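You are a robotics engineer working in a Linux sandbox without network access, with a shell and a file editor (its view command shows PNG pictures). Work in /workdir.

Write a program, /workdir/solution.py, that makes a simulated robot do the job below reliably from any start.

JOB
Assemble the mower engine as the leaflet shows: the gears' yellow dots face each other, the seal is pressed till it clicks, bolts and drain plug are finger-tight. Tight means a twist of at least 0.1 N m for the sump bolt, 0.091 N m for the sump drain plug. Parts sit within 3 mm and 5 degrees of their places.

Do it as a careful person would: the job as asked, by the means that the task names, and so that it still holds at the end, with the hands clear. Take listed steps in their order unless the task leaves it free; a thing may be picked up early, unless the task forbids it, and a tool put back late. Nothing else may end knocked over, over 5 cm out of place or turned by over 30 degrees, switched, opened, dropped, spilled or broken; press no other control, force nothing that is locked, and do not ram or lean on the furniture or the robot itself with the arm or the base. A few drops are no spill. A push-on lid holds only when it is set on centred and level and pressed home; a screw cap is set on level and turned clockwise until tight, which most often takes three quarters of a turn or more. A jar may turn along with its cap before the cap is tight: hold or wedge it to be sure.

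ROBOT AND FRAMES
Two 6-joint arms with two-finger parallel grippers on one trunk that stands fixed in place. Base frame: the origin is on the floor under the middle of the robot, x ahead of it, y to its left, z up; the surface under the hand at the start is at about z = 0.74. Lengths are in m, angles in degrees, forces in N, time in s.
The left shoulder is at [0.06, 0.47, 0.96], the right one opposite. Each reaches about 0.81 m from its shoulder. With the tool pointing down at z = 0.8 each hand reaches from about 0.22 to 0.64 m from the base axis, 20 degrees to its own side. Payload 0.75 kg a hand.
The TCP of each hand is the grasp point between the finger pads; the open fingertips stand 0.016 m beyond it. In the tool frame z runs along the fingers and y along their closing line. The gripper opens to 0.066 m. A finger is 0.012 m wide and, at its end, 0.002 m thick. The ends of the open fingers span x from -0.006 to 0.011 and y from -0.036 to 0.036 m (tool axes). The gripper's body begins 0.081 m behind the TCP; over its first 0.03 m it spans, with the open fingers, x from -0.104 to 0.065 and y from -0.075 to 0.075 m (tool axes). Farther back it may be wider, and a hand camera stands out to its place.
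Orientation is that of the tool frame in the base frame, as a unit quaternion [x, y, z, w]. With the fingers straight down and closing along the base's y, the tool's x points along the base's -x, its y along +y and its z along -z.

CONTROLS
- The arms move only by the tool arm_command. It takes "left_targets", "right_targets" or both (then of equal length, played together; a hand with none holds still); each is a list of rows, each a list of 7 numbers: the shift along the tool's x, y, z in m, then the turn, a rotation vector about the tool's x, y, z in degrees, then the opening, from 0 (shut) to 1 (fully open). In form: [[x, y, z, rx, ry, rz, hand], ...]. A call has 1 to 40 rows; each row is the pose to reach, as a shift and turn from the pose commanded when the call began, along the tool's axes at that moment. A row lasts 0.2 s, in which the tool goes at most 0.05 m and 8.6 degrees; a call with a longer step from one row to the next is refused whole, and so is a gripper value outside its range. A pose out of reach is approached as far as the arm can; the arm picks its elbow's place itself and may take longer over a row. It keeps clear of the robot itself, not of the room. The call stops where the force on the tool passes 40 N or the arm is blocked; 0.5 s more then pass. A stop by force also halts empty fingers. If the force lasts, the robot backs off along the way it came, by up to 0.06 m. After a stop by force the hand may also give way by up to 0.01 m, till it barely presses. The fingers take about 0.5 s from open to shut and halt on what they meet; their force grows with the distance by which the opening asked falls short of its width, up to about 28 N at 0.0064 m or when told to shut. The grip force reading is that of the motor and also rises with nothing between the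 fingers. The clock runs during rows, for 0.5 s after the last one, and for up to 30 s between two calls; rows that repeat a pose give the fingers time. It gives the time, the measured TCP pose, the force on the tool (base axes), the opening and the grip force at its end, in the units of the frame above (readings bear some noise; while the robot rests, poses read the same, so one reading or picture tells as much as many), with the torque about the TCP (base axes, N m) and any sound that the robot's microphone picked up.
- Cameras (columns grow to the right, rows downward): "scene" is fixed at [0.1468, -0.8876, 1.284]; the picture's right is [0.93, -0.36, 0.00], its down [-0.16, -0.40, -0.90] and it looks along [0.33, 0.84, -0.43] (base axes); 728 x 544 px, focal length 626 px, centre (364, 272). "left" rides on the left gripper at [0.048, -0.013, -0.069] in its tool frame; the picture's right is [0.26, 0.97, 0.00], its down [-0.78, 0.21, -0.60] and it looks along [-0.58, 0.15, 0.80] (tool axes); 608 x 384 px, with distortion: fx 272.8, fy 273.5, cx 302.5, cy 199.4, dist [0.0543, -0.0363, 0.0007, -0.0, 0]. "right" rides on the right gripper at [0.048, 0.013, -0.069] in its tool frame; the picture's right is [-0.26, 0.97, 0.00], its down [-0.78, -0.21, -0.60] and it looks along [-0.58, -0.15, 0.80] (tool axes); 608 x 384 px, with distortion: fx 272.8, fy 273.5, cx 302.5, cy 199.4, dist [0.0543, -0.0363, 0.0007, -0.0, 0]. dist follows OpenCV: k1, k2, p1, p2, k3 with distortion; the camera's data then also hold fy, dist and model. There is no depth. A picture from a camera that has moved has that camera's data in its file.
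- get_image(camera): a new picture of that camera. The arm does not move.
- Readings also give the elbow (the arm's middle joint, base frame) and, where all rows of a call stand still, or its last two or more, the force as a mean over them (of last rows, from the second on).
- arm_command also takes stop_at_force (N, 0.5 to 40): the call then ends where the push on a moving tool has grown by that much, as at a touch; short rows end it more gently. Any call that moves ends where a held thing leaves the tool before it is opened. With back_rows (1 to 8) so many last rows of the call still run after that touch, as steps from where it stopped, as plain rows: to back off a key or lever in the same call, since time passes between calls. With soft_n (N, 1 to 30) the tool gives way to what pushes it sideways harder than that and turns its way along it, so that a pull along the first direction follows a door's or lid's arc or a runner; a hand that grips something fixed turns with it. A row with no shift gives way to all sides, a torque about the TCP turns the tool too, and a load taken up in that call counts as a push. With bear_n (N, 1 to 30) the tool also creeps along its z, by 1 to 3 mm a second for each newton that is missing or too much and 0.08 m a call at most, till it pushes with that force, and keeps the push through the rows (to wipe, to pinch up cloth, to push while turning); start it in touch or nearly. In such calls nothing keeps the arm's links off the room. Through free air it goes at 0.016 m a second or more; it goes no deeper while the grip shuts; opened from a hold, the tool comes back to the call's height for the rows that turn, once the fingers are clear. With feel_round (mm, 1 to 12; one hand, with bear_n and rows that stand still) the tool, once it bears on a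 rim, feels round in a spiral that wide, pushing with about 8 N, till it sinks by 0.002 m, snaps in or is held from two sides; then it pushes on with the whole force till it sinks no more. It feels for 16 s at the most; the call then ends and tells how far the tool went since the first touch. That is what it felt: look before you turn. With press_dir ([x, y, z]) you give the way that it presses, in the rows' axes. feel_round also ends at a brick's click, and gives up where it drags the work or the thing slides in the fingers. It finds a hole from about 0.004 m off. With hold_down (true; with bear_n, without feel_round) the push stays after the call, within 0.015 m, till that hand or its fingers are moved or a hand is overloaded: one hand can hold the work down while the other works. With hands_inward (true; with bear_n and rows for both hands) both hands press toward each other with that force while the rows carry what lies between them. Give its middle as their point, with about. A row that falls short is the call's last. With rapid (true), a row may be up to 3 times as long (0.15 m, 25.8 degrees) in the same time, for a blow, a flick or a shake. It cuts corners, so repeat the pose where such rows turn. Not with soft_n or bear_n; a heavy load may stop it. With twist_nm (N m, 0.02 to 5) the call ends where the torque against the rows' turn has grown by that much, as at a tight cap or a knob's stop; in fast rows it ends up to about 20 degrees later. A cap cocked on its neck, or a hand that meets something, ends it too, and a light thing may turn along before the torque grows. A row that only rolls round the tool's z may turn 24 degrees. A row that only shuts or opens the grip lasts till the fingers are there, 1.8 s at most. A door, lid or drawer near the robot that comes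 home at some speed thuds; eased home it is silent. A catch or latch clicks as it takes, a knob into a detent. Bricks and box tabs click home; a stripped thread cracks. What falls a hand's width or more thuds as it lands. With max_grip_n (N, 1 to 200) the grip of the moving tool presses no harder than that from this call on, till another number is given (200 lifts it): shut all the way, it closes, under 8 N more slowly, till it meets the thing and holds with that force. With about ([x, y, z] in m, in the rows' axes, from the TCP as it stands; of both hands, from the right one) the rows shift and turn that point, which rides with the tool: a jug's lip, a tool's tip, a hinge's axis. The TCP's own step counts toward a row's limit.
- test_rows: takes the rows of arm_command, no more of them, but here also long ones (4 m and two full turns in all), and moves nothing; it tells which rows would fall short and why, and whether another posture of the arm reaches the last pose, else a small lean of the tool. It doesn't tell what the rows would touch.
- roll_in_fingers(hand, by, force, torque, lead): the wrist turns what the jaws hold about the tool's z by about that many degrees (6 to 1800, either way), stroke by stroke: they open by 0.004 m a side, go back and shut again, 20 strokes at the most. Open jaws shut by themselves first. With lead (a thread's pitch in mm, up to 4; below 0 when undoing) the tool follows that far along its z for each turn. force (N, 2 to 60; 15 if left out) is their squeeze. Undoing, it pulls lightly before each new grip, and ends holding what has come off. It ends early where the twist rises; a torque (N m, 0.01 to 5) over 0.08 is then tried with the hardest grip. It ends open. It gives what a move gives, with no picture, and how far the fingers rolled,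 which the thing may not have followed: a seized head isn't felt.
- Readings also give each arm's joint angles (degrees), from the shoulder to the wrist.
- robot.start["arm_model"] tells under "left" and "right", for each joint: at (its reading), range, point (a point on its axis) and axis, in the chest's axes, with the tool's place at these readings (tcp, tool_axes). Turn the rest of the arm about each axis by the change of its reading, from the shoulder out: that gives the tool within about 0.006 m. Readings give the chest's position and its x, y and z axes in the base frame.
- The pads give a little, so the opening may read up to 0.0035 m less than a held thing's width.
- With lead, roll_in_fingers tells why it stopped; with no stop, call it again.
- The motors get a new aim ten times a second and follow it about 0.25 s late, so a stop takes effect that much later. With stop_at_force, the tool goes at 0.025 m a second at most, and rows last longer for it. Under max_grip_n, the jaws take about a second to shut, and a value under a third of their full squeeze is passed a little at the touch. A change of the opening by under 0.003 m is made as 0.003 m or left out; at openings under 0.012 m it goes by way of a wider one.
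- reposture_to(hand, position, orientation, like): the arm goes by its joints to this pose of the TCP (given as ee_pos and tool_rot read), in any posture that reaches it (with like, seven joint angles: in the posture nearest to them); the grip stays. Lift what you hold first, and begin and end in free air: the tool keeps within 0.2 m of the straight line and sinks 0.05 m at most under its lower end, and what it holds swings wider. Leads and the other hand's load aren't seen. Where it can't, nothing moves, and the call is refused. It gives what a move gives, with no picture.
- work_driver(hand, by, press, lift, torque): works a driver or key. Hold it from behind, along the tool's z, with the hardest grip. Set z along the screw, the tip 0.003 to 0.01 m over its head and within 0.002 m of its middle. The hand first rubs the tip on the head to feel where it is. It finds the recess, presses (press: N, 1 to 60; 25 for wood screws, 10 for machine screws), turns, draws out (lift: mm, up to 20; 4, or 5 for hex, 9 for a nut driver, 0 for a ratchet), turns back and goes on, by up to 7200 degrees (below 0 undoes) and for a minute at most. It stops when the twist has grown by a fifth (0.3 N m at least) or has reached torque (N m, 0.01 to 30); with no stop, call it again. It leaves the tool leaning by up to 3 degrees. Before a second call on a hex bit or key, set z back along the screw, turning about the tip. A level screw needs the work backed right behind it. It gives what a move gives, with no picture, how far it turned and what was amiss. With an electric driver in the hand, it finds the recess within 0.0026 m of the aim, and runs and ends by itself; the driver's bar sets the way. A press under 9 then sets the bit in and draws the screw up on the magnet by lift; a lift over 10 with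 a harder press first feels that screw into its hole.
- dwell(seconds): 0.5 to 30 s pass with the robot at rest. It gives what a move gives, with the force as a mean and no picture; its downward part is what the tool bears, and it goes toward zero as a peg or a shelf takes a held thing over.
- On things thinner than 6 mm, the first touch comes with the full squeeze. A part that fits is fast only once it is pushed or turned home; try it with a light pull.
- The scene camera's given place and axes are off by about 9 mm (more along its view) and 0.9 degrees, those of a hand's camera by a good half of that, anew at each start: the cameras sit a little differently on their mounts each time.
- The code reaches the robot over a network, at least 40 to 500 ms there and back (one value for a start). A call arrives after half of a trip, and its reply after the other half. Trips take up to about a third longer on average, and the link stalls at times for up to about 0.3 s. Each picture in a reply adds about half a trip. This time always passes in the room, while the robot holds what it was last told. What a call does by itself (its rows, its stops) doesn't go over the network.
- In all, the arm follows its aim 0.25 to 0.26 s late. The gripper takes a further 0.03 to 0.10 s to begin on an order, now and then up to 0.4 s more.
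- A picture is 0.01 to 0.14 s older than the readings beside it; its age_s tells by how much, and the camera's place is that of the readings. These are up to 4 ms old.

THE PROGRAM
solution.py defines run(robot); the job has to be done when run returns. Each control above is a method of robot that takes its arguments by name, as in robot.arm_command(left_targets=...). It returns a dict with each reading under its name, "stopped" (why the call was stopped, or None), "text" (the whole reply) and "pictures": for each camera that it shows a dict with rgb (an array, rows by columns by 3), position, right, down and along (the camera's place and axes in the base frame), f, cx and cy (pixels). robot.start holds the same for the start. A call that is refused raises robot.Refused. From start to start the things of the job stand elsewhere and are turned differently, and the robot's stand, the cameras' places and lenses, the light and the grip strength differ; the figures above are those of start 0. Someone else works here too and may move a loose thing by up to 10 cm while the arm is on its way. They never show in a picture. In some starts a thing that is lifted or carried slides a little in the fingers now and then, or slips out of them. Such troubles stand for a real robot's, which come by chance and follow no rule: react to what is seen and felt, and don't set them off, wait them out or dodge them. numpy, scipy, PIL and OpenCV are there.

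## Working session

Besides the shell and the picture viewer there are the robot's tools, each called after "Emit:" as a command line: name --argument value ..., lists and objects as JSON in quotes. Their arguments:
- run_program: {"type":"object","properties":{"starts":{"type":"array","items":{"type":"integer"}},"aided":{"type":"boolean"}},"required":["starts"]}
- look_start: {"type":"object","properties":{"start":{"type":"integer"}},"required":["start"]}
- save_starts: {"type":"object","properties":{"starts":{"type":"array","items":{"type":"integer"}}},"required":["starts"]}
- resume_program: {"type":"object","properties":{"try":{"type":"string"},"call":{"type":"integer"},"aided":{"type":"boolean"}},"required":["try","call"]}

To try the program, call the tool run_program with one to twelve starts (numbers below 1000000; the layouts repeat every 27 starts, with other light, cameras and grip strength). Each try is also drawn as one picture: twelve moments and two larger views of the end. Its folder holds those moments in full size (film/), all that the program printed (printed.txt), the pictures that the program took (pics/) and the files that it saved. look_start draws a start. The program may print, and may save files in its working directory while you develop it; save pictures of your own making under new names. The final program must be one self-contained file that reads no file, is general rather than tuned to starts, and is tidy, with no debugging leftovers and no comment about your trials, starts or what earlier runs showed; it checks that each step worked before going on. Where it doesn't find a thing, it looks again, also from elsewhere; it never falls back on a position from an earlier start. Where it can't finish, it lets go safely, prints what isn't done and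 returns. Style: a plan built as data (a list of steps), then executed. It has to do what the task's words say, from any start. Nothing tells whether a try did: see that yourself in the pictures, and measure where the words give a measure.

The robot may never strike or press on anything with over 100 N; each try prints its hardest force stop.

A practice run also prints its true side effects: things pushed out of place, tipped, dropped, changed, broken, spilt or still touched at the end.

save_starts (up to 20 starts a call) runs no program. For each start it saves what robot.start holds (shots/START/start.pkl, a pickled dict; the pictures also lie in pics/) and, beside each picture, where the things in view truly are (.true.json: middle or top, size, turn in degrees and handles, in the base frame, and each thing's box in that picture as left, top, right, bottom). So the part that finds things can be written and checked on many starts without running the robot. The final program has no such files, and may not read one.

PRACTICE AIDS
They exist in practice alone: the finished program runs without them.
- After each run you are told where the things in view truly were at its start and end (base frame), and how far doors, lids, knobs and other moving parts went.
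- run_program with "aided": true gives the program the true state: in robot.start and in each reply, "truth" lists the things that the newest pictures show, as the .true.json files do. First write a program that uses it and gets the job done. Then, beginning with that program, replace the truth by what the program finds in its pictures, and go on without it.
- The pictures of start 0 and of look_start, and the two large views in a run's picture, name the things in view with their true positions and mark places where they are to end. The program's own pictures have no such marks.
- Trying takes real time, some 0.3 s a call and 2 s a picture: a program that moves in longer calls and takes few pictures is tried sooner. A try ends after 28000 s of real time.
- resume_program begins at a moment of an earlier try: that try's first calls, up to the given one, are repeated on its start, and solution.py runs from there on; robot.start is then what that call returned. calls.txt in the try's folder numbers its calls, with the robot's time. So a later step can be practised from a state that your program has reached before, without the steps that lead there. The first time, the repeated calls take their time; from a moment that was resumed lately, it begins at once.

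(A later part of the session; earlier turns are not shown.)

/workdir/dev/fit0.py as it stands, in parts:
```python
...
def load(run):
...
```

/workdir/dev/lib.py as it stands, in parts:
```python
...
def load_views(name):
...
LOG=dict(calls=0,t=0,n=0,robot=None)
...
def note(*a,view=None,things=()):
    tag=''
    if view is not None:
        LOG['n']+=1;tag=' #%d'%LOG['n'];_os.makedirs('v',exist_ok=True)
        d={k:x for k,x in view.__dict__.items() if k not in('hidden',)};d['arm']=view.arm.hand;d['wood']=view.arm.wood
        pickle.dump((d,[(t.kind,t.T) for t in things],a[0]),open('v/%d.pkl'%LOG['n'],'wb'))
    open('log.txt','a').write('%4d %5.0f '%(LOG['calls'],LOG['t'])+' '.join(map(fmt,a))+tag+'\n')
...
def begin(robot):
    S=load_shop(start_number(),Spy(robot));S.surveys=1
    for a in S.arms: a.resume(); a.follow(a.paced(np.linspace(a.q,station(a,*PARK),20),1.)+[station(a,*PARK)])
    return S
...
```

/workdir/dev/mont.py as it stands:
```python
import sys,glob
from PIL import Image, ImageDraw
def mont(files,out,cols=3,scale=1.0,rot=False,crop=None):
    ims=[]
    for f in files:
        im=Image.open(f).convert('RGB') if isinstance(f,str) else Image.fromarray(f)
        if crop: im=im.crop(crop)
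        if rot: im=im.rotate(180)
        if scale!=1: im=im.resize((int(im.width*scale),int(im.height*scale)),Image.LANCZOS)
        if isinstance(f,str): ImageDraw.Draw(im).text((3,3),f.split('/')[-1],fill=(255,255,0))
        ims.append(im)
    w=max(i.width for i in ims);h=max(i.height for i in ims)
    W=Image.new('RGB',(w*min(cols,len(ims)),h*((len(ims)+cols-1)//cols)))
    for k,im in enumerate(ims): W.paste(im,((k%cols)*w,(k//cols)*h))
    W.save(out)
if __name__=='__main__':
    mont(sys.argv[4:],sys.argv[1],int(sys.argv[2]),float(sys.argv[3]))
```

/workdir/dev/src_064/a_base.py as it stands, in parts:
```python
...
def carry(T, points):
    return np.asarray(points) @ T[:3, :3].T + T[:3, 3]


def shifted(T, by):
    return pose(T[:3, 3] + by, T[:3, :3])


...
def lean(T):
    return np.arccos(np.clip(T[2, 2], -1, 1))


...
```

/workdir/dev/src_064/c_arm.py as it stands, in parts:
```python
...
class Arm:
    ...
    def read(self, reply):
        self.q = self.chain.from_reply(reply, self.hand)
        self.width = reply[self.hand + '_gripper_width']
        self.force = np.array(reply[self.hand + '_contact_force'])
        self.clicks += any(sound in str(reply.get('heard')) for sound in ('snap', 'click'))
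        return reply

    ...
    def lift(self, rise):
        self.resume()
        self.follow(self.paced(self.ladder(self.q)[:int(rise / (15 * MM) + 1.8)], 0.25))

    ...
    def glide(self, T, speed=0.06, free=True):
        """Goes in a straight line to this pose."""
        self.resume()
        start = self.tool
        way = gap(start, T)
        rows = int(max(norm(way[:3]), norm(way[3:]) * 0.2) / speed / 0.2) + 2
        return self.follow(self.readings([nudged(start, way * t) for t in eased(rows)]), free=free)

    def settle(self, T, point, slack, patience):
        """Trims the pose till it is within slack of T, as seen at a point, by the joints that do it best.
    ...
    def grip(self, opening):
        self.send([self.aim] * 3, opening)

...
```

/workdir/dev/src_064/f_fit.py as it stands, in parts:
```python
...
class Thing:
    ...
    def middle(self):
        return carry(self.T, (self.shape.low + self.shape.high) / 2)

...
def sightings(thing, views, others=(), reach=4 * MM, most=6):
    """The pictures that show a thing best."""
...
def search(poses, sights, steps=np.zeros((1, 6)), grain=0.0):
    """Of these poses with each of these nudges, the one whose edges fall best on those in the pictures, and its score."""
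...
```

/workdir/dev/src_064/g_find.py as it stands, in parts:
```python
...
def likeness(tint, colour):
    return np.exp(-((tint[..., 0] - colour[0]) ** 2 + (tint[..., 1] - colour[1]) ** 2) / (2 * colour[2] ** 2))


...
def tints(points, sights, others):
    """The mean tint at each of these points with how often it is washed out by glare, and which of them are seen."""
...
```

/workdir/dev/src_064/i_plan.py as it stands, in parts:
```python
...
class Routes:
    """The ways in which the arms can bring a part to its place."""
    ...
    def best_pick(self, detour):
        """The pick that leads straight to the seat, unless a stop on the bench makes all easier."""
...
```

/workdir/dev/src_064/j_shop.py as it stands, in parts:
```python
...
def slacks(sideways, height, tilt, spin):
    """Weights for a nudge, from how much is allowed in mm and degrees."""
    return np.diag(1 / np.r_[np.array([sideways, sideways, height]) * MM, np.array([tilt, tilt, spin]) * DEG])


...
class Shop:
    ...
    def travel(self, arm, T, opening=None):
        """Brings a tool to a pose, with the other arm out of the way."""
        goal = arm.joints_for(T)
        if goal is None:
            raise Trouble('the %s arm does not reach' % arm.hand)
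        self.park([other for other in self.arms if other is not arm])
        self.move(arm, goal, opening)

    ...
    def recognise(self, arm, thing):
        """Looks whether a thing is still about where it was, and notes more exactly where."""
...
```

```bash
cd /workdir/runs; t(){ awk -v a=$2 -v b=$3 '/^--- /{n=$2} n>=a&&n<=b' $1/texts.txt | grep -i -- '---\|^t:\|left_gripper\|left_finger\|stopped\|left_contact\|heard' | tr '\n' ' ' | sed 's/---/\n---/g'; echo; }; t 064_start123 1030 1037; t 064_start129 636 643; t 064_start108 671 678; t 064_start118 586 592; t 064_start109 960 964;  t 064_start122 1354 1358; t 064_start134 999 1003; sed -n '1032,1036p' 064_start123/calls.txt | cut -c1-300; grep -i -n "broken\|gasket" 064_start128/printed.txt | head
```

```text
--- 1030 arm_command t: 2219.9 left_contact_force: [-1.8, 0.8, 2.3] left_gripper_width: 0.0308 left_finger_force: 0.1 
--- 1031 arm_command t: 2221.9 left_contact_force: [2.2, -0.1, -0.3] left_gripper_width: 0.0308 left_finger_force: 0.0 
--- 1032 get_image 
--- 1033 arm_command t: 2224.2 left_contact_force: [0.5, 0.8, -0.5] left_gripper_width: 0.022 left_finger_force: 0.1 
--- 1034 arm_command t: 2225.9 left_contact_force: [2.2, 0.3, -0.1] left_gripper_width: 0.0171 left_finger_force: 26.2 
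--- 1035 arm_command t: 2228.1 left_contact_force: [-1.1, -0.5, -5.1] left_gripper_width: 0.0171 left_finger_force: 26.1 
--- 1036 get_image 
--- 1037 arm_command t: 2234.2 left_contact_force: [0.7, -0.7, 1.7] left_gripper_width: 0.0171 left_finger_force: 26.1 

--- 636 arm_command t: 1328.2 left_contact_force: [-2.5, 1.1, 1.5] left_gripper_width: 0.0309 left_finger_force: 0.0 
--- 637 arm_command t: 1329.7 left_contact_force: [-1.1, 0.3, -0.4] left_gripper_width: 0.0309 left_finger_force: 0.0 
--- 638 get_image 
--- 639 arm_command t: 1331.4 left_contact_force: [2.6, -0.4, -1.5] left_gripper_width: 0.0218 left_finger_force: 0.1 
--- 640 arm_command t: 1333.5 left_contact_force: [0.1, 0.2, -0.8] left_gripper_width: 0.0172 left_finger_force: 32.8 
--- 641 arm_command t: 1335.4 left_contact_force: [-1.3, -0.1, -3.8] left_gripper_width: 0.0172 left_finger_force: 33.0 
--- 642 get_image 
--- 643 arm_command t: 1340.5 left_contact_force: [1.1, -1.1, 1.8] left_gripper_width: 0.0172 left_finger_force: 33.0 

--- 671 arm_command t: 1553.5 left_contact_force: [0.4, -0.4, 1.3] left_gripper_width: 0.0311 left_finger_force: 0.1 
--- 672 arm_command t: 1555.3 left_contact_force: [0.9, 0.6, -1.6] left_gripper_width: 0.0311 left_finger_force: 0.0 
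--- 673 get_image 
--- 674 arm_command t: 1557.7 left_contact_force: [0.3, -0.4, -1.4] left_gripper_width: 0.022 left_finger_force: 0.1 
--- 675 arm_command t: 1559.4 left_contact_force: [1.0, 0.1, -1.0] left_gripper_width: 0.0178 left_finger_force: 2.9 
--- 676 arm_command t: 1561.5 left_contact_force: [0.2, 0.8, -3.7] left_gripper_width: 0.0178 left_finger_force: 3.1 
--- 677 get_image 
--- 678 arm_command t: 1567.1 left_contact_force: [-0.7, 0.6, 1.7] left_gripper_width: 0.0178 left_finger_force: 3.3 

--- 586 arm_command t: 1363.9 left_contact_force: [-0.1, 0.2, 1.5] left_gripper_width: 0.031 left_finger_force: 0.2 
--- 587 arm_command t: 1365.5 left_contact_force: [0.7, -0.1, -1.6] left_gripper_width: 0.031 left_finger_force: 0.0 
--- 588 get_image 
--- 589 arm_command t: 1367.6 left_contact_force: [0.3, 0.7, -1.3] left_gripper_width: 0.0221 left_finger_force: 0.1 
--- 590 arm_command t: 1369.2 left_contact_force: [0.0, -0.2, -0.2] left_gripper_width: 0.0179 left_finger_force: 3.6 
--- 591 arm_command t: 1371.2 left_contact_force: [0.9, -0.3, -5.1] left_gripper_width: 0.0179 left_finger_force: 2.7 
--- 592 get_image 

--- 960 arm_command t: 1840.6 left_contact_force: [1.3, -0.2, 1.0] left_gripper_width: 0.0314 left_finger_force: 0.1 
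--- 961 get_image 
--- 962 arm_command t: 1842.3 left_contact_force: [1.6, 0.0, -1.8] left_gripper_width: 0.0224 left_finger_force: 0.1 
--- 963 arm_command t: 1843.8 left_contact_force: [0.2, 1.0, -0.6] left_gripper_width: 0.0182 left_finger_force: 2.6 
--- 964 arm_command t: 1845.7 left_contact_force: [-0.1, 0.6, -2.8] left_gripper_width: 0.0182 left_finger_force: 3.1 

--- 1354 arm_command t: 2491.6 left_contact_force: [1.0, 0.8, -0.9] left_gripper_width: 0.031 left_finger_force: 0.1 
--- 1355 get_image 
--- 1356 arm_command t: 2493.3 left_contact_force: [1.4, 0.2, -1.8] left_gripper_width: 0.022 left_finger_force: 0.0 
--- 1357 arm_command t: 2494.7 left_contact_force: [-1.1, 0.4, -0.4] left_gripper_width: 0.018 left_finger_force: 3.4 
--- 1358 arm_command t: 2496.6 left_contact_force: [0.6, 0.2, -3.6] left_gripper_width: 0.018 left_finger_force: 3.3 

--- 999 arm_command t: 1787.1 left_contact_force: [-0.1, -0.5, -1.1] left_gripper_width: 0.0308 left_finger_force: 0.1 
--- 1000 get_image 
--- 1001 arm_command t: 1788.4 left_contact_force: [-2.0, 0.6, 0.0] left_gripper_width: 0.0218 left_finger_force: 0.0 
--- 1002 arm_command t: 1789.8 left_contact_force: [2.1, -0.7, 1.3] left_gripper_width: 0.0179 left_finger_force: 3.2 
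--- 1003 arm_command t: 1791.5 left_contact_force: [0.1, -0.3, -3.4] left_gripper_width: 0.0179 left_finger_force: 3.7 
1032 2222.3 s get_image
1033 2224.2 s arm_command
1034 2225.9 s arm_command
1035 2228.1 s arm_command
1036 2228.5 s get_image
```

```bash
cd /workdir/dev; cat x_soft.py | head -70; grep -n "GENTLE\s*=" -A2 src/*.py; grep -n "'gasket'" src/h_room.py src/i_plan.py
```

```text
from lib import *
import lib
COND={n:[20.9,17.3] for n in range(30)}
def soft(robot):
    n=start_number();S=load_shop(n,Spy(robot));rng=np.random.default_rng(n)
    for a in S.arms: a.resume(); a.follow(a.paced(np.linspace(a.q,station(a,*PARK),20),1.)+[station(a,*PARK)])
    step=PLAN[8];t=[t for t in S.things if t.kind==step.kind][0];T0=t.T.copy()
    p=Routes(S,step,t).best_pick(3);a=p.arm;S.travel(a,shifted(t.T@p.grip,UP*HOVER),.027);S.recognise(a,t)
    out=[]
    for w in np.arange(16.3,18.25,.1):
        a.send([a.aim]*2,(w+3.6)*MM);a.send([a.aim]*2,w*MM);out.append('%.1f:%.1f/%.1f'%(w,a.width/MM,a.reply[a.hand+'_finger_force']));a.send([a.aim],27*MM)
    note('empty',*out)
    for j in range(20):
        tool=t.T@p.grip;a.glide(tool,.03);a.settle(tool,carry(tool,PAD),slacks(.8,1,1,1),2);S.recognise(a,t)
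        ok=all([a.send([a.aim]*2,w*MM) for w in COND[n]])
        f=a.reply[a.hand+'_finger_force'];w=a.width/MM;L=Load(a,t,p.hold,p.grip);I=L.inside
        ok2=a.glide(shifted(a.tool,UP*12*MM),.03);f2=a.reply[a.hand+'_finger_force'];L.measure([]);droop=norm(gap(I,L.inside)[3:])/DEG
        a.glide(shifted(L.tool_for(T0),UP*2.5*MM),.03)
        note('trial',ok,w,f,ok2,f2,droop,a.reply[a.hand+'_finger_force']);a.grip(.027);t.T=T0.copy();S.recognise(a,t)
    a.lift(HOVER);S.park(S.arms)
src/h_room.py:83:GENTLE = {'gasket': 17 * MM, 'seal': 32 * MM}
src/h_room.py-84-# How far apart (mm) the fingertips stand on a part to press it down.
src/h_room.py-85-PRESSING = {'timing gear': 27, 'sleeve': 0, 'washer': 27, 'bearing': 27, 'dowel': 0, 'cover': 39, 'seal': 27, 'pulley': 22}
src/h_room.py:75:    'dowel': [Hold(10, 9.5, 10, ANY_PITCH), Hold(10, 12, 10, ANY_PITCH, 1)], 'gasket': [Hold(17.5, -1.5, 19)], 'cover': [Hold(45, 27, 46, range(0, 46, 5))],
src/h_room.py:83:GENTLE = {'gasket': 17 * MM, 'seal': 32 * MM}
src/h_room.py:86:REMEDIES = {'gasket': 'coax', **dict.fromkeys(PRESSING, 'press')}
src/h_room.py:113:    if kind != 'gasket':
src/i_plan.py:17:    Step('gasket', (0, 0), [DOWEL_END], 81.5, RIM),
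```

```bash
cd /workdir; for s in 108 109 118 122 123 128 129 134; do cp runs/064_start$s/survey1.pkl data/s$s.pkl; cp runs/064_start$s/known1.pkl data/k$s.pkl; done; df -h /workdir | tail -1; cat dev/sol.sh; cat runs/051_start*/log.txt | cut -c1-400 | head -30; cat runs/052_start8/log.txt | cut -c1-200 | head -20
```

```text
/dev/vda        252G   22G   60G  27% /
#!/bin/bash
# sol.sh 'python body of run'
cat > /workdir/solution.py <<X
import sys; sys.path.insert(0,'/workdir/dev')
import os; os.environ['OMP_NUM_THREADS']=os.environ['OPENBLAS_NUM_THREADS']='1'
from lib import *
def run(robot):
    $1
X
   4     9 stand left 0.69 0.00
  11    20 hand left 65.9/0.1/1.2
  18    29 ask 18.60 18.9/0.1/1.2 18.9/0.1/1.3
  22    34 ask 18.50 18.9/0.0/1.2 18.9/0.1/1.2
  26    39 ask 18.40 18.9/0.1/1.3 18.9/0.1/1.3
  30    44 ask 18.30 17.9/0.9/1.1 17.9/0.0/1.2
  34    48 ask 18.20 18.1/0.1/1.0 18.1/0.0/1.0
  38    53 ask 18.10 18.1/0.9/1.0 18.2/0.1/1.3
  42    58 ask 18.00 18.2/0.3/1.3 18.2/0.7/1.3
  46    62 ask 17.90 18.2/0.2/1.2 18.2/0.1/1.2
  50    67 ask 17.80 18.2/0.1/1.3 18.2/0.1/1.2
  54    72 ask 17.70 17.9/1.6/1.3 17.9/0.1/1.2
  58    77 ask 17.60 18.1/0.2/1.3 18.1/0.0/1.2
  62    82 ask 17.50 17.9/2.2/1.2 17.9/0.1/1.2
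  66    87 ask 17.40 17.9/2.3/1.2 17.9/2.9/1.2
  70    92 ask 17.30 17.9/3.1/1.3 17.9/2.9/1.3
  74    97 ask 17.20 17.9/3.1/1.3 17.9/2.4/1.3
  78   102 ask 17.10 17.9/3.1/1.2 17.9/2.3/1.3
  82   107 ask 17.00 17.9/2.7/1.3 17.9/2.7/1.3
  86   112 ask 16.90 17.9/6.2/1.7 17.9/3.1/1.2
  90   118 ask 16.80 17.9/5.7/1.8 17.9/5.7/1.8
  94   124 ask 16.70 17.9/5.6/2.0 17.9/5.6/1.6
  98   129 ask 16.60 17.9/5.9/1.5 17.9/5.4/1.6
 102   135 ask 16.50 17.9/5.5/1.8 17.9/5.8/2.0
 106   140 ask 16.40 17.9/6.0/1.2 17.9/5.8/1.2
 110   145 ask 16.30 17.9/5.4/1.0 17.9/6.0/1.3
 114   150 ask 16.20 17.9/5.5/1.3 17.9/5.4/1.5
 118   155 ask 16.10 17.9/5.4/1.3 17.9/5.4/1.2
 122   161 ask 16.00 17.9/8.7/1.7 17.9/8.1/1.8
 126   166 ask 15.90 17.9/8.5/1.2 17.9/8.8/1.2
   7    13 recognise gasket [0.1 0.3 0.1 -0.0 -0.0 0.2] 1.04 #1
  10    16 recognise gasket [-0.4 -0.3 0.2 0.0 0.0 -0.1] 1.02 #2
  14    21 measure gasket [-1.5 0.2 -0.6 -0.4 0.5 -1.4] 1.02 18.00 #3
  17    24 recognise gasket [-1.3 -0.8 0.2 0.0 0.0 0.0] 1.01 #4
  19    26 recognise gasket [0.3 0.1 0.2 -0.0 0.0 0.5] 0.99 #5
  23    30 measure gasket [-0.6 0.2 -0.5 -0.4 0.8 -0.4] 1.03 18.00 #6
  26    34 recognise gasket [-0.9 -1.2 0.2 -0.0 -0.0 0.1] 0.99 #7
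  28    35 recognise gasket [-0.7 0.7 0.2 0.0 -0.0 -0.5] 1.02 #8
  32    39 measure gasket [-1.5 0.2 -0.7 -0.1 0.5 -1.4] 1.02 18.00 #9
  35    43 recognise gasket [-0.8 -0.8 0.2 0.0 0.0 0.3] 0.99 #10
  39    46 recognise gasket [-0.6 0.1 0.2 0.0 0.0 -0.5] 1.02 #11
  43    50 measure gasket [-1.5 0.2 -0.8 0.0 0.2 -1.6] 1.02 18.00 #12
  46    54 recognise gasket [0.9 -0.2 0.1 0.0 -0.0 0.1] 1.02 #13
  50    57 recognise gasket [-0.1 -0.0 0.2 0.0 0.0 0.1] 1.03 #14
  54    61 measure gasket [-0.5 0.2 -0.5 -0.1 0.2 -0.9] 1.02 18.00 #15
  57    65 recognise gasket [0.2 -0.1 0.2 0.0 -0.0 0.3] 0.98 #16
  57    65 var (17 17.50 1) 18.0/4/1.5>4d2 18.0/3/1.5>3d1 18.0/3/1.5>3d2 18.0/4/1.5>3d2 18.0/3/1.4>4d1
  59    66 recognise gasket [-0.4 -0.0 0.2 0.0 -0.0 -0.5] 1.02 #17
  63    71 measure gasket [-2.0 0.1 -0.8 -0.2 0.3 -1.8] 1.02 18.00 #18
  66    74 recognise gasket [0.8 0.3 0.2 0.0 0.0 0.2] 1.02 #19
```

```bash
cd /workdir/dev; cat > x_pinch.py <<'X'
from lib import *
import lib
def sweep(robot,conds):
    S=begin(robot);LOG['cap']=220
    step=PLAN[8];t=[t for t in S.things if t.kind==step.kind][0]
    p=Routes(S,step,t).best_pick(3);a=p.arm;S.travel(a,shifted(t.T@p.grip,UP*HOVER),.027);S.recognise(a,t)
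    tool=t.T@p.grip;a.glide(tool,.03);a.settle(tool,carry(tool,PAD),slacks(.8,1,1,1),3)
    out=[]
    for first,then in conds:
        a.grip(22*MM);w0=a.width/MM;t0=LOG['t']
        rows=[[0,0,0,0,0,.2,first/66]]+[[0]*6+[then/66]]*3
        r=a.read(S.robot.arm_command(**{a.hand+'_targets':rows}));a.sure=a.sure and not r['stopped']
        out.append('%.1f>%.1f:%.1f/%.0f/%.1f%s'%(first,then,a.width/MM,r[a.hand+'_finger_force'],LOG['t']-t0,'S' if r['stopped'] else ''))
        if r[a.hand+'_finger_force']>15 or r['stopped']:
            a.grip(27*MM);S.recognise(a,t);tool=t.T@p.grip;a.glide(tool,.03);a.settle(tool,carry(tool,PAD),slacks(.8,1,1,1),2)
    note('sweep',w0,*out)
    a.grip(27*MM);a.lift(HOVER)
X
./sol.sh "from x_pinch import sweep; sweep(robot,[(17,a) for a in (17.4,17.5,17.45,18.6,19.0,19.4,18.4,18.2,18.0,17.9,17.8,17.7,17.6,17.5,17.4,17.3,17.2,17.1,17.0,17.6,17.5,17.4,17.3,18.6,19.0)])"
```

```text
(no output)
```

Emit:
run_program --starts '[123,129,8,19,109,108]'

```text
start 123: the program ran to its end; ended at 107 s after 61 calls; force stops 0; side effects: en gasket broken; picture: runs/065_start123/film.png
truly, at the start (base frame, m): timing gear middle [0.314, 0.118, 0.747], turned -176.0 degrees; camshaft middle [0.575, -0.094, 0.778], turned -120.0 degrees; governor gear middle [0.313, -0.214, 0.749], turned 164.0 degrees; governor sleeve middle [0.394, -0.058, 0.749], turned -141.0 degrees; thrust washer middle [0.67, -0.311, 0.741], turned -1.0 degrees; ball bearing middle [0.365, -0.142, 0.746], turned 162.0 degrees; dowel pin middle [0.502, -0.316, 0.75], turned 87.0 degrees; dowel pin middle [0.439, -0.076, 0.75], turned -130.0 degrees; sump gasket middle [0.398, 0.389, 0.755], turned -97.0 degrees; sump cover middle [0.652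, 0.433, 0.76], turned 40.0 degrees; drive pulley middle [0.354, -0.306, 0.751], turned 75.0 degrees; oil seal middle [0.577, 0.075, 0.744], turned -122.0 degrees; sump drain plug middle [0.502, -0.366, 0.75], turned -92.0 degrees; sump bolt middle [0.639, 0.082, 0.746], turned -49.0 degrees; sump bolt middle [0.614, 0.0, 0.747], turned -14.0 degrees; sump bolt middle [0.677, -0.214, 0.747], turned -138.0 degrees
truly, at the end (base frame, m): timing gear middle [0.314, 0.118, 0.747], turned -176.0 degrees; camshaft middle [0.575, -0.094, 0.778], turned -120.0 degrees; governor gear middle [0.313, -0.214, 0.749], turned 164.0 degrees; governor sleeve middle [0.394, -0.058, 0.749], turned -141.0 degrees; thrust washer middle [0.67, -0.311, 0.741], turned -1.0 degrees; ball bearing middle [0.365, -0.142, 0.746], turned 162.0 degrees; dowel pin middle [0.502, -0.316, 0.75], turned 87.0 degrees; dowel pin middle [0.439, -0.076, 0.75], turned -130.0 degrees; sump gasket middle [0.399, 0.39, 0.755], turned -98.0 degrees; sump cover middle [0.652, 0.433, 0.76], turned 40.0 degrees; drive pulley middle [0.354, -0.306, 0.751], turned 75.0 degrees; oil seal middle [0.577, 0.075, 0.744], turned -122.0 degrees; sump drain plug middle [0.502, -0.366, 0.75], turned -92.0 degrees; sump bolt middle [0.639, 0.082, 0.746], turned -49.0 degrees; sump bolt middle [0.677, -0.214, 0.747], turned -138.0 degrees; sump bolt middle [0.623, -0.261, 0.747], turned -80.0 degrees

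start 129: the program ran to its end; ended at 90 s after 60 calls; force stops 0; side effects: none; picture: runs/065_start129/film.png
truly, at the start (base frame, m): timing gear middle [0.326, 0.133, 0.747], turned -81.0 degrees; camshaft middle [0.608, -0.072, 0.778], turned -93.0 degrees; governor gear middle [0.356, -0.25, 0.749], turned 85.0 degrees; governor sleeve middle [0.457, -0.137, 0.749], turned -143.0 degrees; thrust washer middle [0.429, -0.199, 0.753], turned -149.0 degrees; ball bearing middle [0.423, -0.182, 0.746], turned -91.0 degrees; dowel pin middle [0.31, 0.055, 0.75], turned -141.0 degrees; dowel pin middle [0.299, -0.205, 0.75], turned -10.0 degrees; sump gasket middle [0.403, 0.326, 0.755], turned -119.0 degrees; sump cover middle [0.713, 0.369, 0.76], turned -49.0 degrees; drive pulley middle [0.368, -0.344, 0.751], turned 118.0 degrees; oil seal middle [0.354, -0.153, 0.744], turned 87.0 degrees; sump drain plug middle [0.664, -0.335, 0.75], turned 164.0 degrees; sump bolt middle [0.578, 0.017, 0.747], turned -134.0 degrees; sump bolt middle [0.491, -0.069, 0.746], turned -85.0 degrees; sump bolt middle [0.602, -0.169, 0.747], turned -123.0 degrees
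truly, at the end (base frame, m): timing gear middle [0.326, 0.133, 0.747], turned -81.0 degrees; camshaft middle [0.608, -0.072, 0.778], turned -93.0 degrees; governor gear middle [0.356, -0.25, 0.749], turned 85.0 degrees; governor sleeve middle [0.457, -0.137, 0.749], turned -143.0 degrees; thrust washer middle [0.429, -0.199, 0.753], turned -149.0 degrees; ball bearing middle [0.423, -0.182, 0.746], turned -91.0 degrees; dowel pin middle [0.31, 0.055, 0.75], turned -141.0 degrees; dowel pin middle [0.299, -0.205, 0.75], turned -10.0 degrees; sump gasket middle [0.399, 0.329, 0.755], turned -122.0 degrees; sump cover middle [0.713, 0.369, 0.76], turned -49.0 degrees; drive pulley middle [0.368, -0.344, 0.751], turned 118.0 degrees; oil seal middle [0.354, -0.153, 0.744], turned 87.0 degrees; sump drain plug middle [0.664, -0.335, 0.75], turned 164.0 degrees; sump bolt middle [0.578, 0.017, 0.747], turned -134.0 degrees; sump bolt middle [0.491, -0.069, 0.746], turned -85.0 degrees; sump bolt middle [0.602, -0.169, 0.747], turned -123.0 degrees

start 8: the program ran to its end; ended at 94 s after 63 calls; force stops 0; side effects: none; picture: runs/065_start8/film.png
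truly, at the start (base frame, m): timing gear middle [0.502, -0.3, 0.747], turned -29.0 degrees; camshaft middle [0.606, 0.061, 0.778], turned 91.0 degrees; governor gear middle [0.325, 0.194, 0.749], turned 80.0 degrees; governor sleeve middle [0.432, -0.123, 0.749], turned 92.0 degrees; thrust washer middle [0.355, -0.007, 0.741], turned -42.0 degrees; ball bearing middle [0.446, -0.048, 0.746], turned 5.0 degrees; dowel pin middle [0.362, -0.124, 0.75], turned 36.0 degrees; dowel pin middle [0.317, 0.076, 0.75], turned 60.0 degrees; sump gasket middle [0.425, 0.47, 0.755], turned -94.0 degrees; sump cover middle [0.67, 0.49, 0.76], turned 131.0 degrees; drive pulley middle [0.327, -0.307, 0.751], turned -166.0 degrees; oil seal middle [0.353, 0.026, 0.745], turned -2.0 degrees; sump drain plug middle [0.354, -0.178, 0.75], turned 174.0 degrees; sump bolt middle [0.426, 0.038, 0.747], turned -27.0 degrees; sump bolt middle [0.615, 0.225, 0.747], turned 92.0 degrees; sump bolt middle [0.308, -0.151, 0.747], turned 95.0 degrees
truly, at the end (base frame, m): timing gear middle [0.502, -0.3, 0.747], turned -29.0 degrees; camshaft middle [0.606, 0.061, 0.778], turned 91.0 degrees; governor gear middle [0.325, 0.194, 0.749], turned 80.0 degrees; governor sleeve middle [0.432, -0.123, 0.749], turned 92.0 degrees; thrust washer middle [0.355, -0.007, 0.741], turned -42.0 degrees; ball bearing middle [0.446, -0.048, 0.746], turned 5.0 degrees; dowel pin middle [0.362, -0.124, 0.75], turned 36.0 degrees; dowel pin middle [0.317, 0.076, 0.75], turned 60.0 degrees; sump gasket middle [0.42, 0.482, 0.755], turned -100.0 degrees; sump cover middle [0.67, 0.49, 0.76], turned 131.0 degrees; drive pulley middle [0.327, -0.307, 0.751], turned -166.0 degrees; oil seal middle [0.353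, 0.026, 0.745], turned -2.0 degrees; sump drain plug middle [0.354, -0.178, 0.75], turned 174.0 degrees; sump bolt middle [0.308, -0.151, 0.747], turned 95.0 degrees; gasket rest middle [0.423, 0.48, 0.747], turned -74.0 degrees; washer rest middle [0.435, -0.235, 0.746], turned -90.0 degrees

start 19: the program ran to its end; ended at 112 s after 60 calls; force stops 0; side effects: none; picture: runs/065_start19/film.png
truly, at the start (base frame, m): timing gear middle [0.618, -0.257, 0.747], turned 175.0 degrees; camshaft middle [0.716, -0.349, 0.778], turned -129.0 degrees; governor gear middle [0.411, -0.219, 0.749], turned 62.0 degrees; governor sleeve middle [0.322, -0.151, 0.749], turned 139.0 degrees; thrust washer middle [0.408, -0.112, 0.753], turned -151.0 degrees; ball bearing middle [0.409, -0.119, 0.746], turned -88.0 degrees; dowel pin middle [0.586, -0.149, 0.75], turned -93.0 degrees; dowel pin middle [0.381, -0.053, 0.75], turned -140.0 degrees; sump gasket middle [0.393, 0.276, 0.755], turned -88.0 degrees; sump cover middle [0.613, 0.363, 0.76], turned 163.0 degrees; drive pulley middle [0.362, -0.36, 0.751], turned 66.0 degrees; oil seal middle [0.296, -0.033, 0.744], turned 105.0 degrees; sump bolt middle [0.294, -0.271, 0.746], turned 87.0 degrees; sump bolt middle [0.501, -0.089, 0.746], turned -62.0 degrees; sump bolt middle [0.426, -0.282, 0.747], turned 24.0 degrees; sump bolt middle [0.608, -0.034, 0.747], turned 122.0 degrees
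truly, at the end (base frame, m): timing gear middle [0.618, -0.257, 0.747], turned 175.0 degrees; camshaft middle [0.716, -0.349, 0.778], turned -129.0 degrees; governor gear middle [0.411, -0.219, 0.749], turned 62.0 degrees; governor sleeve middle [0.322, -0.151, 0.749], turned 139.0 degrees; thrust washer middle [0.408, -0.112, 0.753], turned -151.0 degrees; ball bearing middle [0.409, -0.119, 0.746], turned -88.0 degrees; dowel pin middle [0.586, -0.149, 0.75], turned -93.0 degrees; dowel pin middle [0.381, -0.053, 0.75], turned -140.0 degrees; sump gasket middle [0.389, 0.277, 0.755], turned -93.0 degrees; sump cover middle [0.613, 0.363, 0.76], turned 163.0 degrees; drive pulley middle [0.362, -0.36, 0.751], turned 66.0 degrees; oil seal middle [0.296, -0.033, 0.744], turned 105.0 degrees; sump bolt middle [0.294, -0.271, 0.746], turned 87.0 degrees; sump bolt middle [0.501, -0.089, 0.746], turned -62.0 degrees; sump bolt middle [0.426, -0.282, 0.747], turned 24.0 degrees; sump bolt middle [0.608, -0.034, 0.747], turned 122.0 degrees

start 109: the program ran to its end; ended at 93 s after 63 calls; force stops 0; side effects: none; picture: runs/065_start109/film.png
truly, at the start (base frame, m): timing gear middle [0.268, -0.02, 0.747], turned 146.0 degrees; camshaft middle [0.479, -0.296, 0.783], turned -35.0 degrees; governor gear middle [0.266, -0.188, 0.749], turned 84.0 degrees; governor sleeve middle [0.324, -0.109, 0.749], turned 46.0 degrees; thrust washer middle [0.394, -0.019, 0.741], turned 170.0 degrees; ball bearing middle [0.285, -0.327, 0.746], turned -164.0 degrees; dowel pin middle [0.655, -0.212, 0.75], turned -88.0 degrees; dowel pin middle [0.268, 0.037, 0.75], turned -26.0 degrees; sump gasket middle [0.347, 0.395, 0.755], turned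 -71.0 degrees; sump cover middle [0.592, 0.433, 0.76], turned 168.0 degrees; drive pulley middle [0.365, -0.357, 0.751], turned -158.0 degrees; oil seal middle [0.258, 0.113, 0.744], turned -28.0 degrees; sump drain plug middle [0.483, -0.041, 0.75], turned -172.0 degrees; sump bolt middle [0.537, -0.012, 0.747], turned -143.0 degrees; sump bolt middle [0.502, 0.209, 0.747], turned -70.0 degrees; sump bolt middle [0.552, 0.061, 0.747], turned 61.0 degrees
truly, at the end (base frame, m): timing gear middle [0.268, -0.02, 0.747], turned 146.0 degrees; camshaft middle [0.479, -0.296, 0.783], turned -35.0 degrees; governor gear middle [0.266, -0.188, 0.749], turned 84.0 degrees; governor sleeve middle [0.324, -0.109, 0.749], turned 46.0 degrees; ball bearing middle [0.285, -0.327, 0.746], turned -164.0 degrees; dowel pin middle [0.268, 0.037, 0.75], turned -26.0 degrees; sump gasket middle [0.351, 0.398, 0.755], turned -69.0 degrees; sump cover middle [0.592, 0.433, 0.76], turned 168.0 degrees; drive pulley middle [0.365, -0.357, 0.751], turned -158.0 degrees; oil seal middle [0.258, 0.113, 0.744], turned -28.0 degrees; sump bolt middle [0.502, 0.209, 0.747], turned -70.0 degrees; gasket rest middle [0.349, 0.391, 0.747], turned -71.0 degrees; washer rest middle [0.385, -0.285, 0.746], turned -90.0 degrees

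start 108: the program ran to its end; ended at 106 s after 62 calls; force stops 0; side effects: none; picture: runs/065_start108/film.png
truly, at the start (base frame, m): timing gear middle [0.321, -0.13, 0.747], turned 56.0 degrees; camshaft middle [0.602, -0.078, 0.778], turned 105.0 degrees; governor gear middle [0.34, -0.286, 0.749], turned 102.0 degrees; governor sleeve middle [0.499, -0.419, 0.749], turned 20.0 degrees; thrust washer middle [0.413, -0.201, 0.741], turned 61.0 degrees; ball bearing middle [0.447, -0.086, 0.746], turned 23.0 degrees; dowel pin middle [0.307, -0.367, 0.75], turned 51.0 degrees; dowel pin middle [0.368, -0.217, 0.75], turned 77.0 degrees; sump gasket middle [0.399, 0.309, 0.755], turned -119.0 degrees; sump cover middle [0.642, 0.371, 0.76], turned 68.0 degrees; drive pulley middle [0.741, -0.351, 0.751], turned -69.0 degrees; oil seal middle [0.436, -0.17, 0.744], turned 70.0 degrees; sump drain plug middle [0.391, -0.393, 0.75], turned 127.0 degrees; sump bolt middle [0.679, -0.244, 0.746], turned -24.0 degrees; sump bolt middle [0.322, -0.012, 0.746], turned -134.0 degrees; sump bolt middle [0.65, -0.324, 0.747], turned 106.0 degrees
truly, at the end (base frame, m): timing gear middle [0.321, -0.13, 0.747], turned 56.0 degrees; camshaft middle [0.602, -0.078, 0.778], turned 105.0 degrees; governor gear middle [0.34, -0.286, 0.749], turned 102.0 degrees; governor sleeve middle [0.499, -0.419, 0.749], turned 20.0 degrees; thrust washer middle [0.413, -0.201, 0.741], turned 61.0 degrees; ball bearing middle [0.447, -0.086, 0.746], turned 23.0 degrees; dowel pin middle [0.307, -0.367, 0.75], turned 51.0 degrees; dowel pin middle [0.368, -0.217, 0.75], turned 77.0 degrees; sump gasket middle [0.403, 0.308, 0.755], turned -117.0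 degrees; sump cover middle [0.642, 0.371, 0.76], turned 68.0 degrees; drive pulley middle [0.741, -0.351, 0.751], turned -69.0 degrees; oil seal middle [0.436, -0.17, 0.744], turned 70.0 degrees; sump drain plug middle [0.391, -0.393, 0.75], turned 127.0 degrees; sump bolt middle [0.679, -0.244, 0.746], turned -24.0 degrees; sump bolt middle [0.322, -0.012, 0.746], turned -134.0 degrees; sump bolt middle [0.65, -0.324, 0.747], turned 106.0 degrees
```

```bash
cd /workdir/runs; for s in 123 129 8 19 109 108; do echo "$s $(grep sweep 065_start$s/log.txt | sed 's/17.0>//g' | cut -c12-)"; done
```

```text
123 sweep 22.00 17.4:17.8/3/1.8 17.5:18.2/3/1.7 17.4:18.2/3/1.8 18.6:18.2/3/1.7 19.0:17.8/3/1.7 19.4:17.8/2/1.8 18.4:17.8/3/1.8 18.2:17.8/3/1.7 18.0:17.8/3/1.9 17.9:17.8/3/1.8 17.8:17.8/3/1.7 17.7:17.8/2/1.8 17.6:17.8/2/1.7 17.5:17.8/3/1.7 17.4:17.8/4/1.7 17.3:17.8/6/2.3 17.2:17.8/5/1.8 17.1:17.8/5/2.2 17.0:17.8/6/1.7 17.6:17.8/3/1.7 17.5:18.2/3/1.7 17.4:18.2/3/1.8 17.3:17.8/5/1.7 18.6:18.2/3/1.8 19.0:18.2/2/1.7
129 sweep 22.10 17.4:17.9/4/1.5 17.5:17.9/4/1.5 17.4:17.9/3/1.5 18.6:18.2/2/1.5 19.0:18.2/3/1.5 19.4:18.2/3/1.6 18.4:18.2/3/1.6 18.2:18.2/4/1.6 18.0:18.2/3/1.5 17.9:17.9/3/1.5 17.8:18.2/1/1.5 17.7:17.9/2/1.5 17.6:17.9/4/1.5 17.5:17.9/3/1.5 17.4:17.9/3/1.5 17.3:17.9/4/1.5 17.2:17.9/3/1.4 17.1:17.9/3/1.5 17.0:17.9/3/1.5 17.6:17.9/3/1.5 17.5:17.9/4/1.5 17.4:17.9/3/1.5 17.3:17.9/4/1.5 18.6:18.2/4/1.5 19.0:18.2/3/1.7
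8 sweep 21.90 17.4:18.0/4/1.5 17.5:18.0/3/1.5 17.4:18.0/3/1.5 18.6:18.0/3/1.5 19.0:18.0/3/1.5 19.4:18.0/3/1.5 18.4:18.2/1/1.5 18.2:18.0/3/1.5 18.0:18.0/0/1.5 17.9:17.2/0/1.5 17.8:17.0/0/1.5 17.7:17.0/0/1.6 17.6:17.0/0/1.5 17.5:17.0/0/1.5 17.4:17.0/0/1.5 17.3:17.0/0/1.5 17.2:17.0/0/1.4 17.1:17.0/0/1.4 17.0:17.0/0/1.5 17.6:17.0/0/1.5 17.5:17.0/0/1.4 17.4:17.0/0/1.5 17.3:17.0/0/1.5 18.6:17.0/0/1.5 19.0:20.1/0/2.0
19 sweep 21.50 17.4:18.0/3/1.9 17.5:18.0/3/1.9 17.4:18.0/3/1.8 18.6:18.0/3/1.9 19.0:18.0/3/1.9 19.4:18.0/3/1.9 18.4:18.0/3/1.8 18.2:18.0/4/1.9 18.0:18.0/3/1.9 17.9:17.7/2/1.9 17.8:17.7/2/1.8 17.7:17.4/3/1.8 17.6:17.4/0/1.9 17.5:17.4/0/1.8 17.4:17.4/0/1.8 17.3:17.4/0/1.9 17.2:17.4/0/1.8 17.1:17.4/0/1.8 17.0:17.4/0/1.8 17.6:17.4/0/1.8 17.5:17.4/0/1.8 17.4:17.4/0/1.9 17.3:17.4/0/1.9 18.6:17.4/0/1.8 19.0:17.4/0/1.8
109 sweep 21.80 17.4:18.2/4/1.5 17.5:18.2/3/1.5 17.4:18.2/3/1.4 18.6:18.2/3/1.5 19.0:17.8/2/1.5 19.4:17.8/3/1.4 18.4:18.8/0/1.4 18.2:16.8/0/1.5 18.0:16.8/0/1.6 17.9:16.8/0/1.4 17.8:16.8/0/1.5 17.7:16.8/0/1.5 17.6:16.8/0/1.4 17.5:16.8/0/1.5 17.4:16.8/0/1.4 17.3:16.8/0/1.5 17.2:16.8/0/1.5 17.1:16.8/0/1.5 17.0:16.8/0/1.4 17.6:16.8/0/1.5 17.5:16.8/0/1.5 17.4:16.8/0/1.4 17.3:16.8/0/1.5 18.6:16.8/0/1.5 19.0:19.8/0/2.1
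108 sweep 22.00 17.4:17.8/3/1.7 17.5:17.8/4/1.7 17.4:17.8/3/1.7 18.6:17.8/4/1.8 19.0:17.8/3/1.8 19.4:17.8/3/1.7 18.4:17.8/4/1.7 18.2:17.8/3/1.7 18.0:17.8/4/1.8 17.9:17.8/3/1.7 17.8:17.8/3/1.7 17.7:17.8/4/1.7 17.6:17.8/4/1.7 17.5:17.8/3/1.7 17.4:17.8/3/1.7 17.3:17.8/3/1.8 17.2:17.8/3/1.7 17.1:17.8/3/1.8 17.0:17.8/4/1.8 17.6:17.8/4/1.7 17.5:17.8/3/1.7 17.4:17.8/3/1.7 17.3:17.8/3/1.7 18.6:17.8/4/1.7 19.0:17.8/3/1.7
```

```bash
cd /workdir/dev; cat > t_tint.py <<'X'
from lib import *
import re
ns=sorted(int(re.findall(r'k(\d+)',f)[0]) for f in _g.glob('/workdir/data/k*.pkl')) if 0 else sorted(int(f.split('/k')[-1][:-4]) for f in __import__('glob').glob('/workdir/data/k*.pkl'))
R={}
for n in ns:
    A,V,D=load_views(f'/workdir/data/s{n}.pkl');K=[Thing(*k) for k in pickle.load(open(f'/workdir/data/k{n}.pkl','rb'))[0]]
    for t in K:
        if t.kind in('timing gear','governor gear','camshaft','bolt','dowel','seal'):
            o=[x for x in K if x is not t];s=sightings(t,V,o)
            body=t.shape.faces if lean(t.T)<.3 else t.shape.cloud[::len(t.shape.cloud)//150|1]
            ti,seen=tints(carry(t.T,body)+.5*MM*UP,s,o)
            R.setdefault(t.kind,[]).append((n,t.score,*np.median(ti[seen],0),*t.middle[:2],search([t.T],s)[1],np.maximum(likeness(ti,GREY),.7*ti[:,3])[seen].mean()))
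pickle.dump(R,open('/workdir/data/tints.pkl','wb'))
X
(OMP_NUM_THREADS=1 python t_tint.py > /tmp/tint.txt 2>&1 &) 
cat > x_one.py <<'X'
def one(robot,rows_list):
    for rows in rows_list:
        r=robot.arm_command(left_targets=[[0,0,0,0,0,rz,w/66] for rz,w in rows])
        print(rows[0],rows[-1],'t',r['t'],'w',r['left_gripper_width'],'f',r['left_finger_force'],r['stopped'])
X
./sol.sh "from x_one import one; print(robot.start['t'],robot.start['left_gripper_width']); one(robot,[[(.2,17)]+[(0,17.6)]*3,[(0,17.6)]*3])"; sed -n '636,641p' ../runs/064_start129/calls.txt
```

```text
636 1328.2 s arm_command
637 1329.7 s arm_command
638 1330.0 s get_image
639 1331.4 s arm_command
640 1333.5 s arm_command
641 1335.4 s arm_command
```

Emit:
resume_program --try "064_start129" --call 639

```text
start 129: the program ran to its end; ended at 1335 s after 2 calls; force stops 0; side effects: en gasket broken; en gasket is still touched; picture: runs/066_start129/film.png
truly, at the start (base frame, m): timing gear middle [0.326, 0.133, 0.747], turned -81.0 degrees; camshaft middle [0.608, -0.072, 0.778], turned -93.0 degrees; governor gear middle [0.356, -0.25, 0.749], turned 85.0 degrees; governor sleeve middle [0.457, -0.137, 0.749], turned -143.0 degrees; thrust washer middle [0.429, -0.199, 0.753], turned -149.0 degrees; ball bearing middle [0.423, -0.182, 0.746], turned -91.0 degrees; dowel pin middle [0.31, 0.055, 0.75], turned -141.0 degrees; dowel pin middle [0.299, -0.205, 0.75], turned -10.0 degrees; sump gasket middle [0.403, 0.326, 0.755], turned -119.0 degrees; sump cover middle [0.713, 0.369, 0.76], turned -49.0 degrees; drive pulley middle [0.368, -0.344, 0.751], turned 118.0 degrees; oil seal middle [0.354, -0.153, 0.744], turned 87.0 degrees; sump drain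 plug middle [0.664, -0.335, 0.75], turned 164.0 degrees; sump bolt middle [0.578, 0.017, 0.747], turned -134.0 degrees; sump bolt middle [0.491, -0.069, 0.746], turned -85.0 degrees; sump bolt middle [0.602, -0.169, 0.747], turned -123.0 degrees
truly, at the end (base frame, m): timing gear middle [0.445, 0.085, 0.809], turned -64.0 degrees; camshaft middle [0.47, 0.032, 0.804], turned -66.0 degrees; governor gear middle [0.409, 0.037, 0.812], turned -5.0 degrees; governor sleeve middle [0.409, 0.037, 0.823], turned -127.0 degrees; thrust washer middle [0.445, 0.085, 0.817], turned 65.0 degrees; ball bearing middle [0.445, 0.085, 0.824], turned -112.0 degrees; dowel pin middle [0.451, 0.144, 0.813], turned 180.0 degrees; dowel pin middle [0.442, -0.014, 0.813], turned -20.0 degrees; sump gasket middle [0.404, 0.325, 0.755], turned -119.0 degrees; sump cover middle [0.713, 0.369, 0.76], turned -49.0 degrees; drive pulley middle [0.368, -0.344, 0.751], turned 118.0 degrees; oil seal middle [0.354, -0.153, 0.744], turned 87.0 degrees; sump drain plug middle [0.664, -0.335, 0.75], turned 164.0 degrees; sump bolt middle [0.34, -0.247, 0.746], turned -91.0 degrees; sump bolt middle [0.491, -0.069, 0.746], turned -85.0 degrees; sump bolt middle [0.602, -0.169, 0.747], turned -123.0 degrees
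1331.4 0.0218
(0.2, 17) (0, 17.6) t 1333.5 w 0.0172 f 32.5 None
(0, 17.6) (0, 17.6) t 1334.8 w 0.0172 f 33.0 None
```

```bash
cd /workdir/dev; cat /tmp/tint.txt; ls -la ../data/tints.pkl
./sol.sh "from x_one import one; print(robot.start['t'],robot.start['left_gripper_width']); one(robot,[[(.2,17)]+[(0,18.6)]*3,[(0,18.6)]*3])"
```

```text
-rw-r--r-- 1 agent agent 73766 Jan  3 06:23 ../data/tints.pkl
```

Emit:
resume_program --try "064_start129" --call 639

```text
start 129: the program ran to its end; ended at 1334 s after 2 calls; force stops 0; side effects: en gasket is still touched; picture: runs/067_start129/film.png
truly, at the start (base frame, m): timing gear middle [0.326, 0.133, 0.747], turned -81.0 degrees; camshaft middle [0.608, -0.072, 0.778], turned -93.0 degrees; governor gear middle [0.356, -0.25, 0.749], turned 85.0 degrees; governor sleeve middle [0.457, -0.137, 0.749], turned -143.0 degrees; thrust washer middle [0.429, -0.199, 0.753], turned -149.0 degrees; ball bearing middle [0.423, -0.182, 0.746], turned -91.0 degrees; dowel pin middle [0.31, 0.055, 0.75], turned -141.0 degrees; dowel pin middle [0.299, -0.205, 0.75], turned -10.0 degrees; sump gasket middle [0.403, 0.326, 0.755], turned -119.0 degrees; sump cover middle [0.713, 0.369, 0.76], turned -49.0 degrees; drive pulley middle [0.368, -0.344, 0.751], turned 118.0 degrees; oil seal middle [0.354, -0.153, 0.744], turned 87.0 degrees; sump drain plug middle [0.664, -0.335, 0.75], turned 164.0 degrees; sump bolt middle [0.578, 0.017, 0.747], turned -134.0 degrees; sump bolt middle [0.491, -0.069, 0.746], turned -85.0 degrees; sump bolt middle [0.602, -0.169, 0.747], turned -123.0 degrees
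truly, at the end (base frame, m): timing gear middle [0.445, 0.085, 0.809], turned -64.0 degrees; camshaft middle [0.47, 0.032, 0.804], turned -66.0 degrees; governor gear middle [0.409, 0.037, 0.812], turned -5.0 degrees; governor sleeve middle [0.409, 0.037, 0.823], turned -127.0 degrees; ball bearing middle [0.445, 0.085, 0.824], turned -112.0 degrees; dowel pin middle [0.442, -0.014, 0.813], turned -20.0 degrees; sump gasket middle [0.403, 0.326, 0.755], turned -119.0 degrees; sump cover middle [0.713, 0.369, 0.76], turned -49.0 degrees; drive pulley middle [0.368, -0.344, 0.751], turned 118.0 degrees; oil seal middle [0.354, -0.153, 0.744], turned 87.0 degrees; sump drain plug middle [0.664, -0.335, 0.75], turned 164.0 degrees; sump bolt middle [0.34, -0.247, 0.746], turned -91.0 degrees; sump bolt middle [0.491, -0.069, 0.746], turned -85.0 degrees; sump bolt middle [0.602, -0.169, 0.747], turned -123.0 degrees; sump bolt middle [0.364, -0.063, 0.746], turned -176.0 degrees; gasket rest middle [0.402, 0.322, 0.747], turned -119.0 degrees
1331.4 0.0218
(0.2, 17) (0, 18.6) t 1332.9 w 0.019 f 0.1 None
(0, 18.6) (0, 18.6) t 1334.3 w 0.019 f 0.0 None
```

```bash
cd /workdir/dev; grep -h "shut 3[0-9]\." ../runs/064_start*/log.txt | cut -c1-40 | awk '$5<15' | head; cat > x_one.py <<'X'
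def one(robot,rows_list):
    for rows in rows_list:
        r=robot.arm_command(left_targets=[[0,0,-z/1e3,0,0,rz,w/66] for z,rz,w in rows])
        print(rows[0],rows[-1],'t',r['t'],'w',r['left_gripper_width'],'f',r['left_finger_force'],r['stopped'])
X
./sol.sh "from x_one import one; one(robot,[[(0,.2,17.3)]*2+[(0,0,18.7)]*2,[(0,0,22)]*3,[(0,.2,17.3)]*2+[(0,0,18.7)]*2,[(z,0,18.7) for z in range(3,40,3)],[(0,z,18.7) for z in range(1,10)],[(0,0,18.7)]*20])"
```

```text
1327  3147 shut 32.90 0.50 [-0.2 0.0 -0.
1351  3193 shut 32.20 1.00 [0.4 0.0 1.8 
1525  2924 shut 32.30 0.40 [1.9 -0.0 -0.
1267  2732 shut 32.30 1.00 [0.2 -0.0 0.2
2011  3927 shut 32.80 0.80 [1.6 -0.0 0.2
2036  3964 shut 32.50 1.60 [-1.5 -0.0 1.
1675  3652 shut 33.30 1.00 [-0.4 0.0 0.6
1428  3117 shut 32.00 1.10 [0.4 0.0 -0.1
1450  3154 shut 32.20 0.70 [0.2 0.0 -0.0
1542  3341 shut 32.20 0.40 [0.2 0.0 0.0 
```

Emit:
resume_program --try "064_start129" --call 639

```text
start 129: the program ran to its end; ended at 1347 s after 6 calls; force stops 0; side effects: en gasket is still touched; picture: runs/068_start129/film.png
truly, at the start (base frame, m): timing gear middle [0.326, 0.133, 0.747], turned -81.0 degrees; camshaft middle [0.608, -0.072, 0.778], turned -93.0 degrees; governor gear middle [0.356, -0.25, 0.749], turned 85.0 degrees; governor sleeve middle [0.457, -0.137, 0.749], turned -143.0 degrees; thrust washer middle [0.429, -0.199, 0.753], turned -149.0 degrees; ball bearing middle [0.423, -0.182, 0.746], turned -91.0 degrees; dowel pin middle [0.31, 0.055, 0.75], turned -141.0 degrees; dowel pin middle [0.299, -0.205, 0.75], turned -10.0 degrees; sump gasket middle [0.403, 0.326, 0.755], turned -119.0 degrees; sump cover middle [0.713, 0.369, 0.76], turned -49.0 degrees; drive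 pulley middle [0.368, -0.344, 0.751], turned 118.0 degrees; oil seal middle [0.354, -0.153, 0.744], turned 87.0 degrees; sump drain plug middle [0.664, -0.335, 0.75], turned 164.0 degrees; sump bolt middle [0.578, 0.017, 0.747], turned -134.0 degrees; sump bolt middle [0.491, -0.069, 0.746], turned -85.0 degrees; sump bolt middle [0.602, -0.169, 0.747], turned -123.0 degrees
truly, at the end (base frame, m): timing gear middle [0.445, 0.085, 0.809], turned -64.0 degrees; camshaft middle [0.47, 0.032, 0.804], turned -66.0 degrees; governor gear middle [0.409, 0.037, 0.812], turned -5.0 degrees; governor sleeve middle [0.409, 0.037, 0.823], turned -127.0 degrees; ball bearing middle [0.445, 0.085, 0.824], turned -112.0 degrees; dowel pin middle [0.442, -0.014, 0.813], turned -20.0 degrees; sump gasket middle [0.39, 0.332, 0.79], turned -127.0 degrees; sump cover middle [0.713, 0.369, 0.76], turned -49.0 degrees; drive pulley middle [0.368, -0.344, 0.751], turned 118.0 degrees; oil seal middle [0.354, -0.153, 0.744], turned 87.0 degrees; sump drain plug middle [0.664, -0.335, 0.75], turned 164.0 degrees; sump bolt middle [0.34, -0.247, 0.746], turned -91.0 degrees; sump bolt middle [0.491, -0.069, 0.746], turned -85.0 degrees; sump bolt middle [0.602, -0.169, 0.747], turned -123.0 degrees; sump bolt middle [0.364, -0.063, 0.746], turned -176.0 degrees; gasket rest middle [0.402, 0.322, 0.747], turned -119.0 degrees
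(0, 0.2, 17.3) (0, 0, 18.7) t 1332.9 w 0.0179 f 3.9 None
(0, 0, 22) (0, 0, 22) t 1334.5 w 0.0221 f 0.0 None
(0, 0.2, 17.3) (0, 0, 18.7) t 1336.0 w 0.0179 f 3.2 None
(3, 0, 18.7) (39, 0, 18.7) t 1339.3 w 0.0179 f 3.1 None
(0, 1, 18.7) (0, 9, 18.7) t 1341.8 w 0.0179 f 3.1 None
(0, 0, 18.7) (0, 0, 18.7) t 1346.5 w 0.0179 f 3.9 None
```

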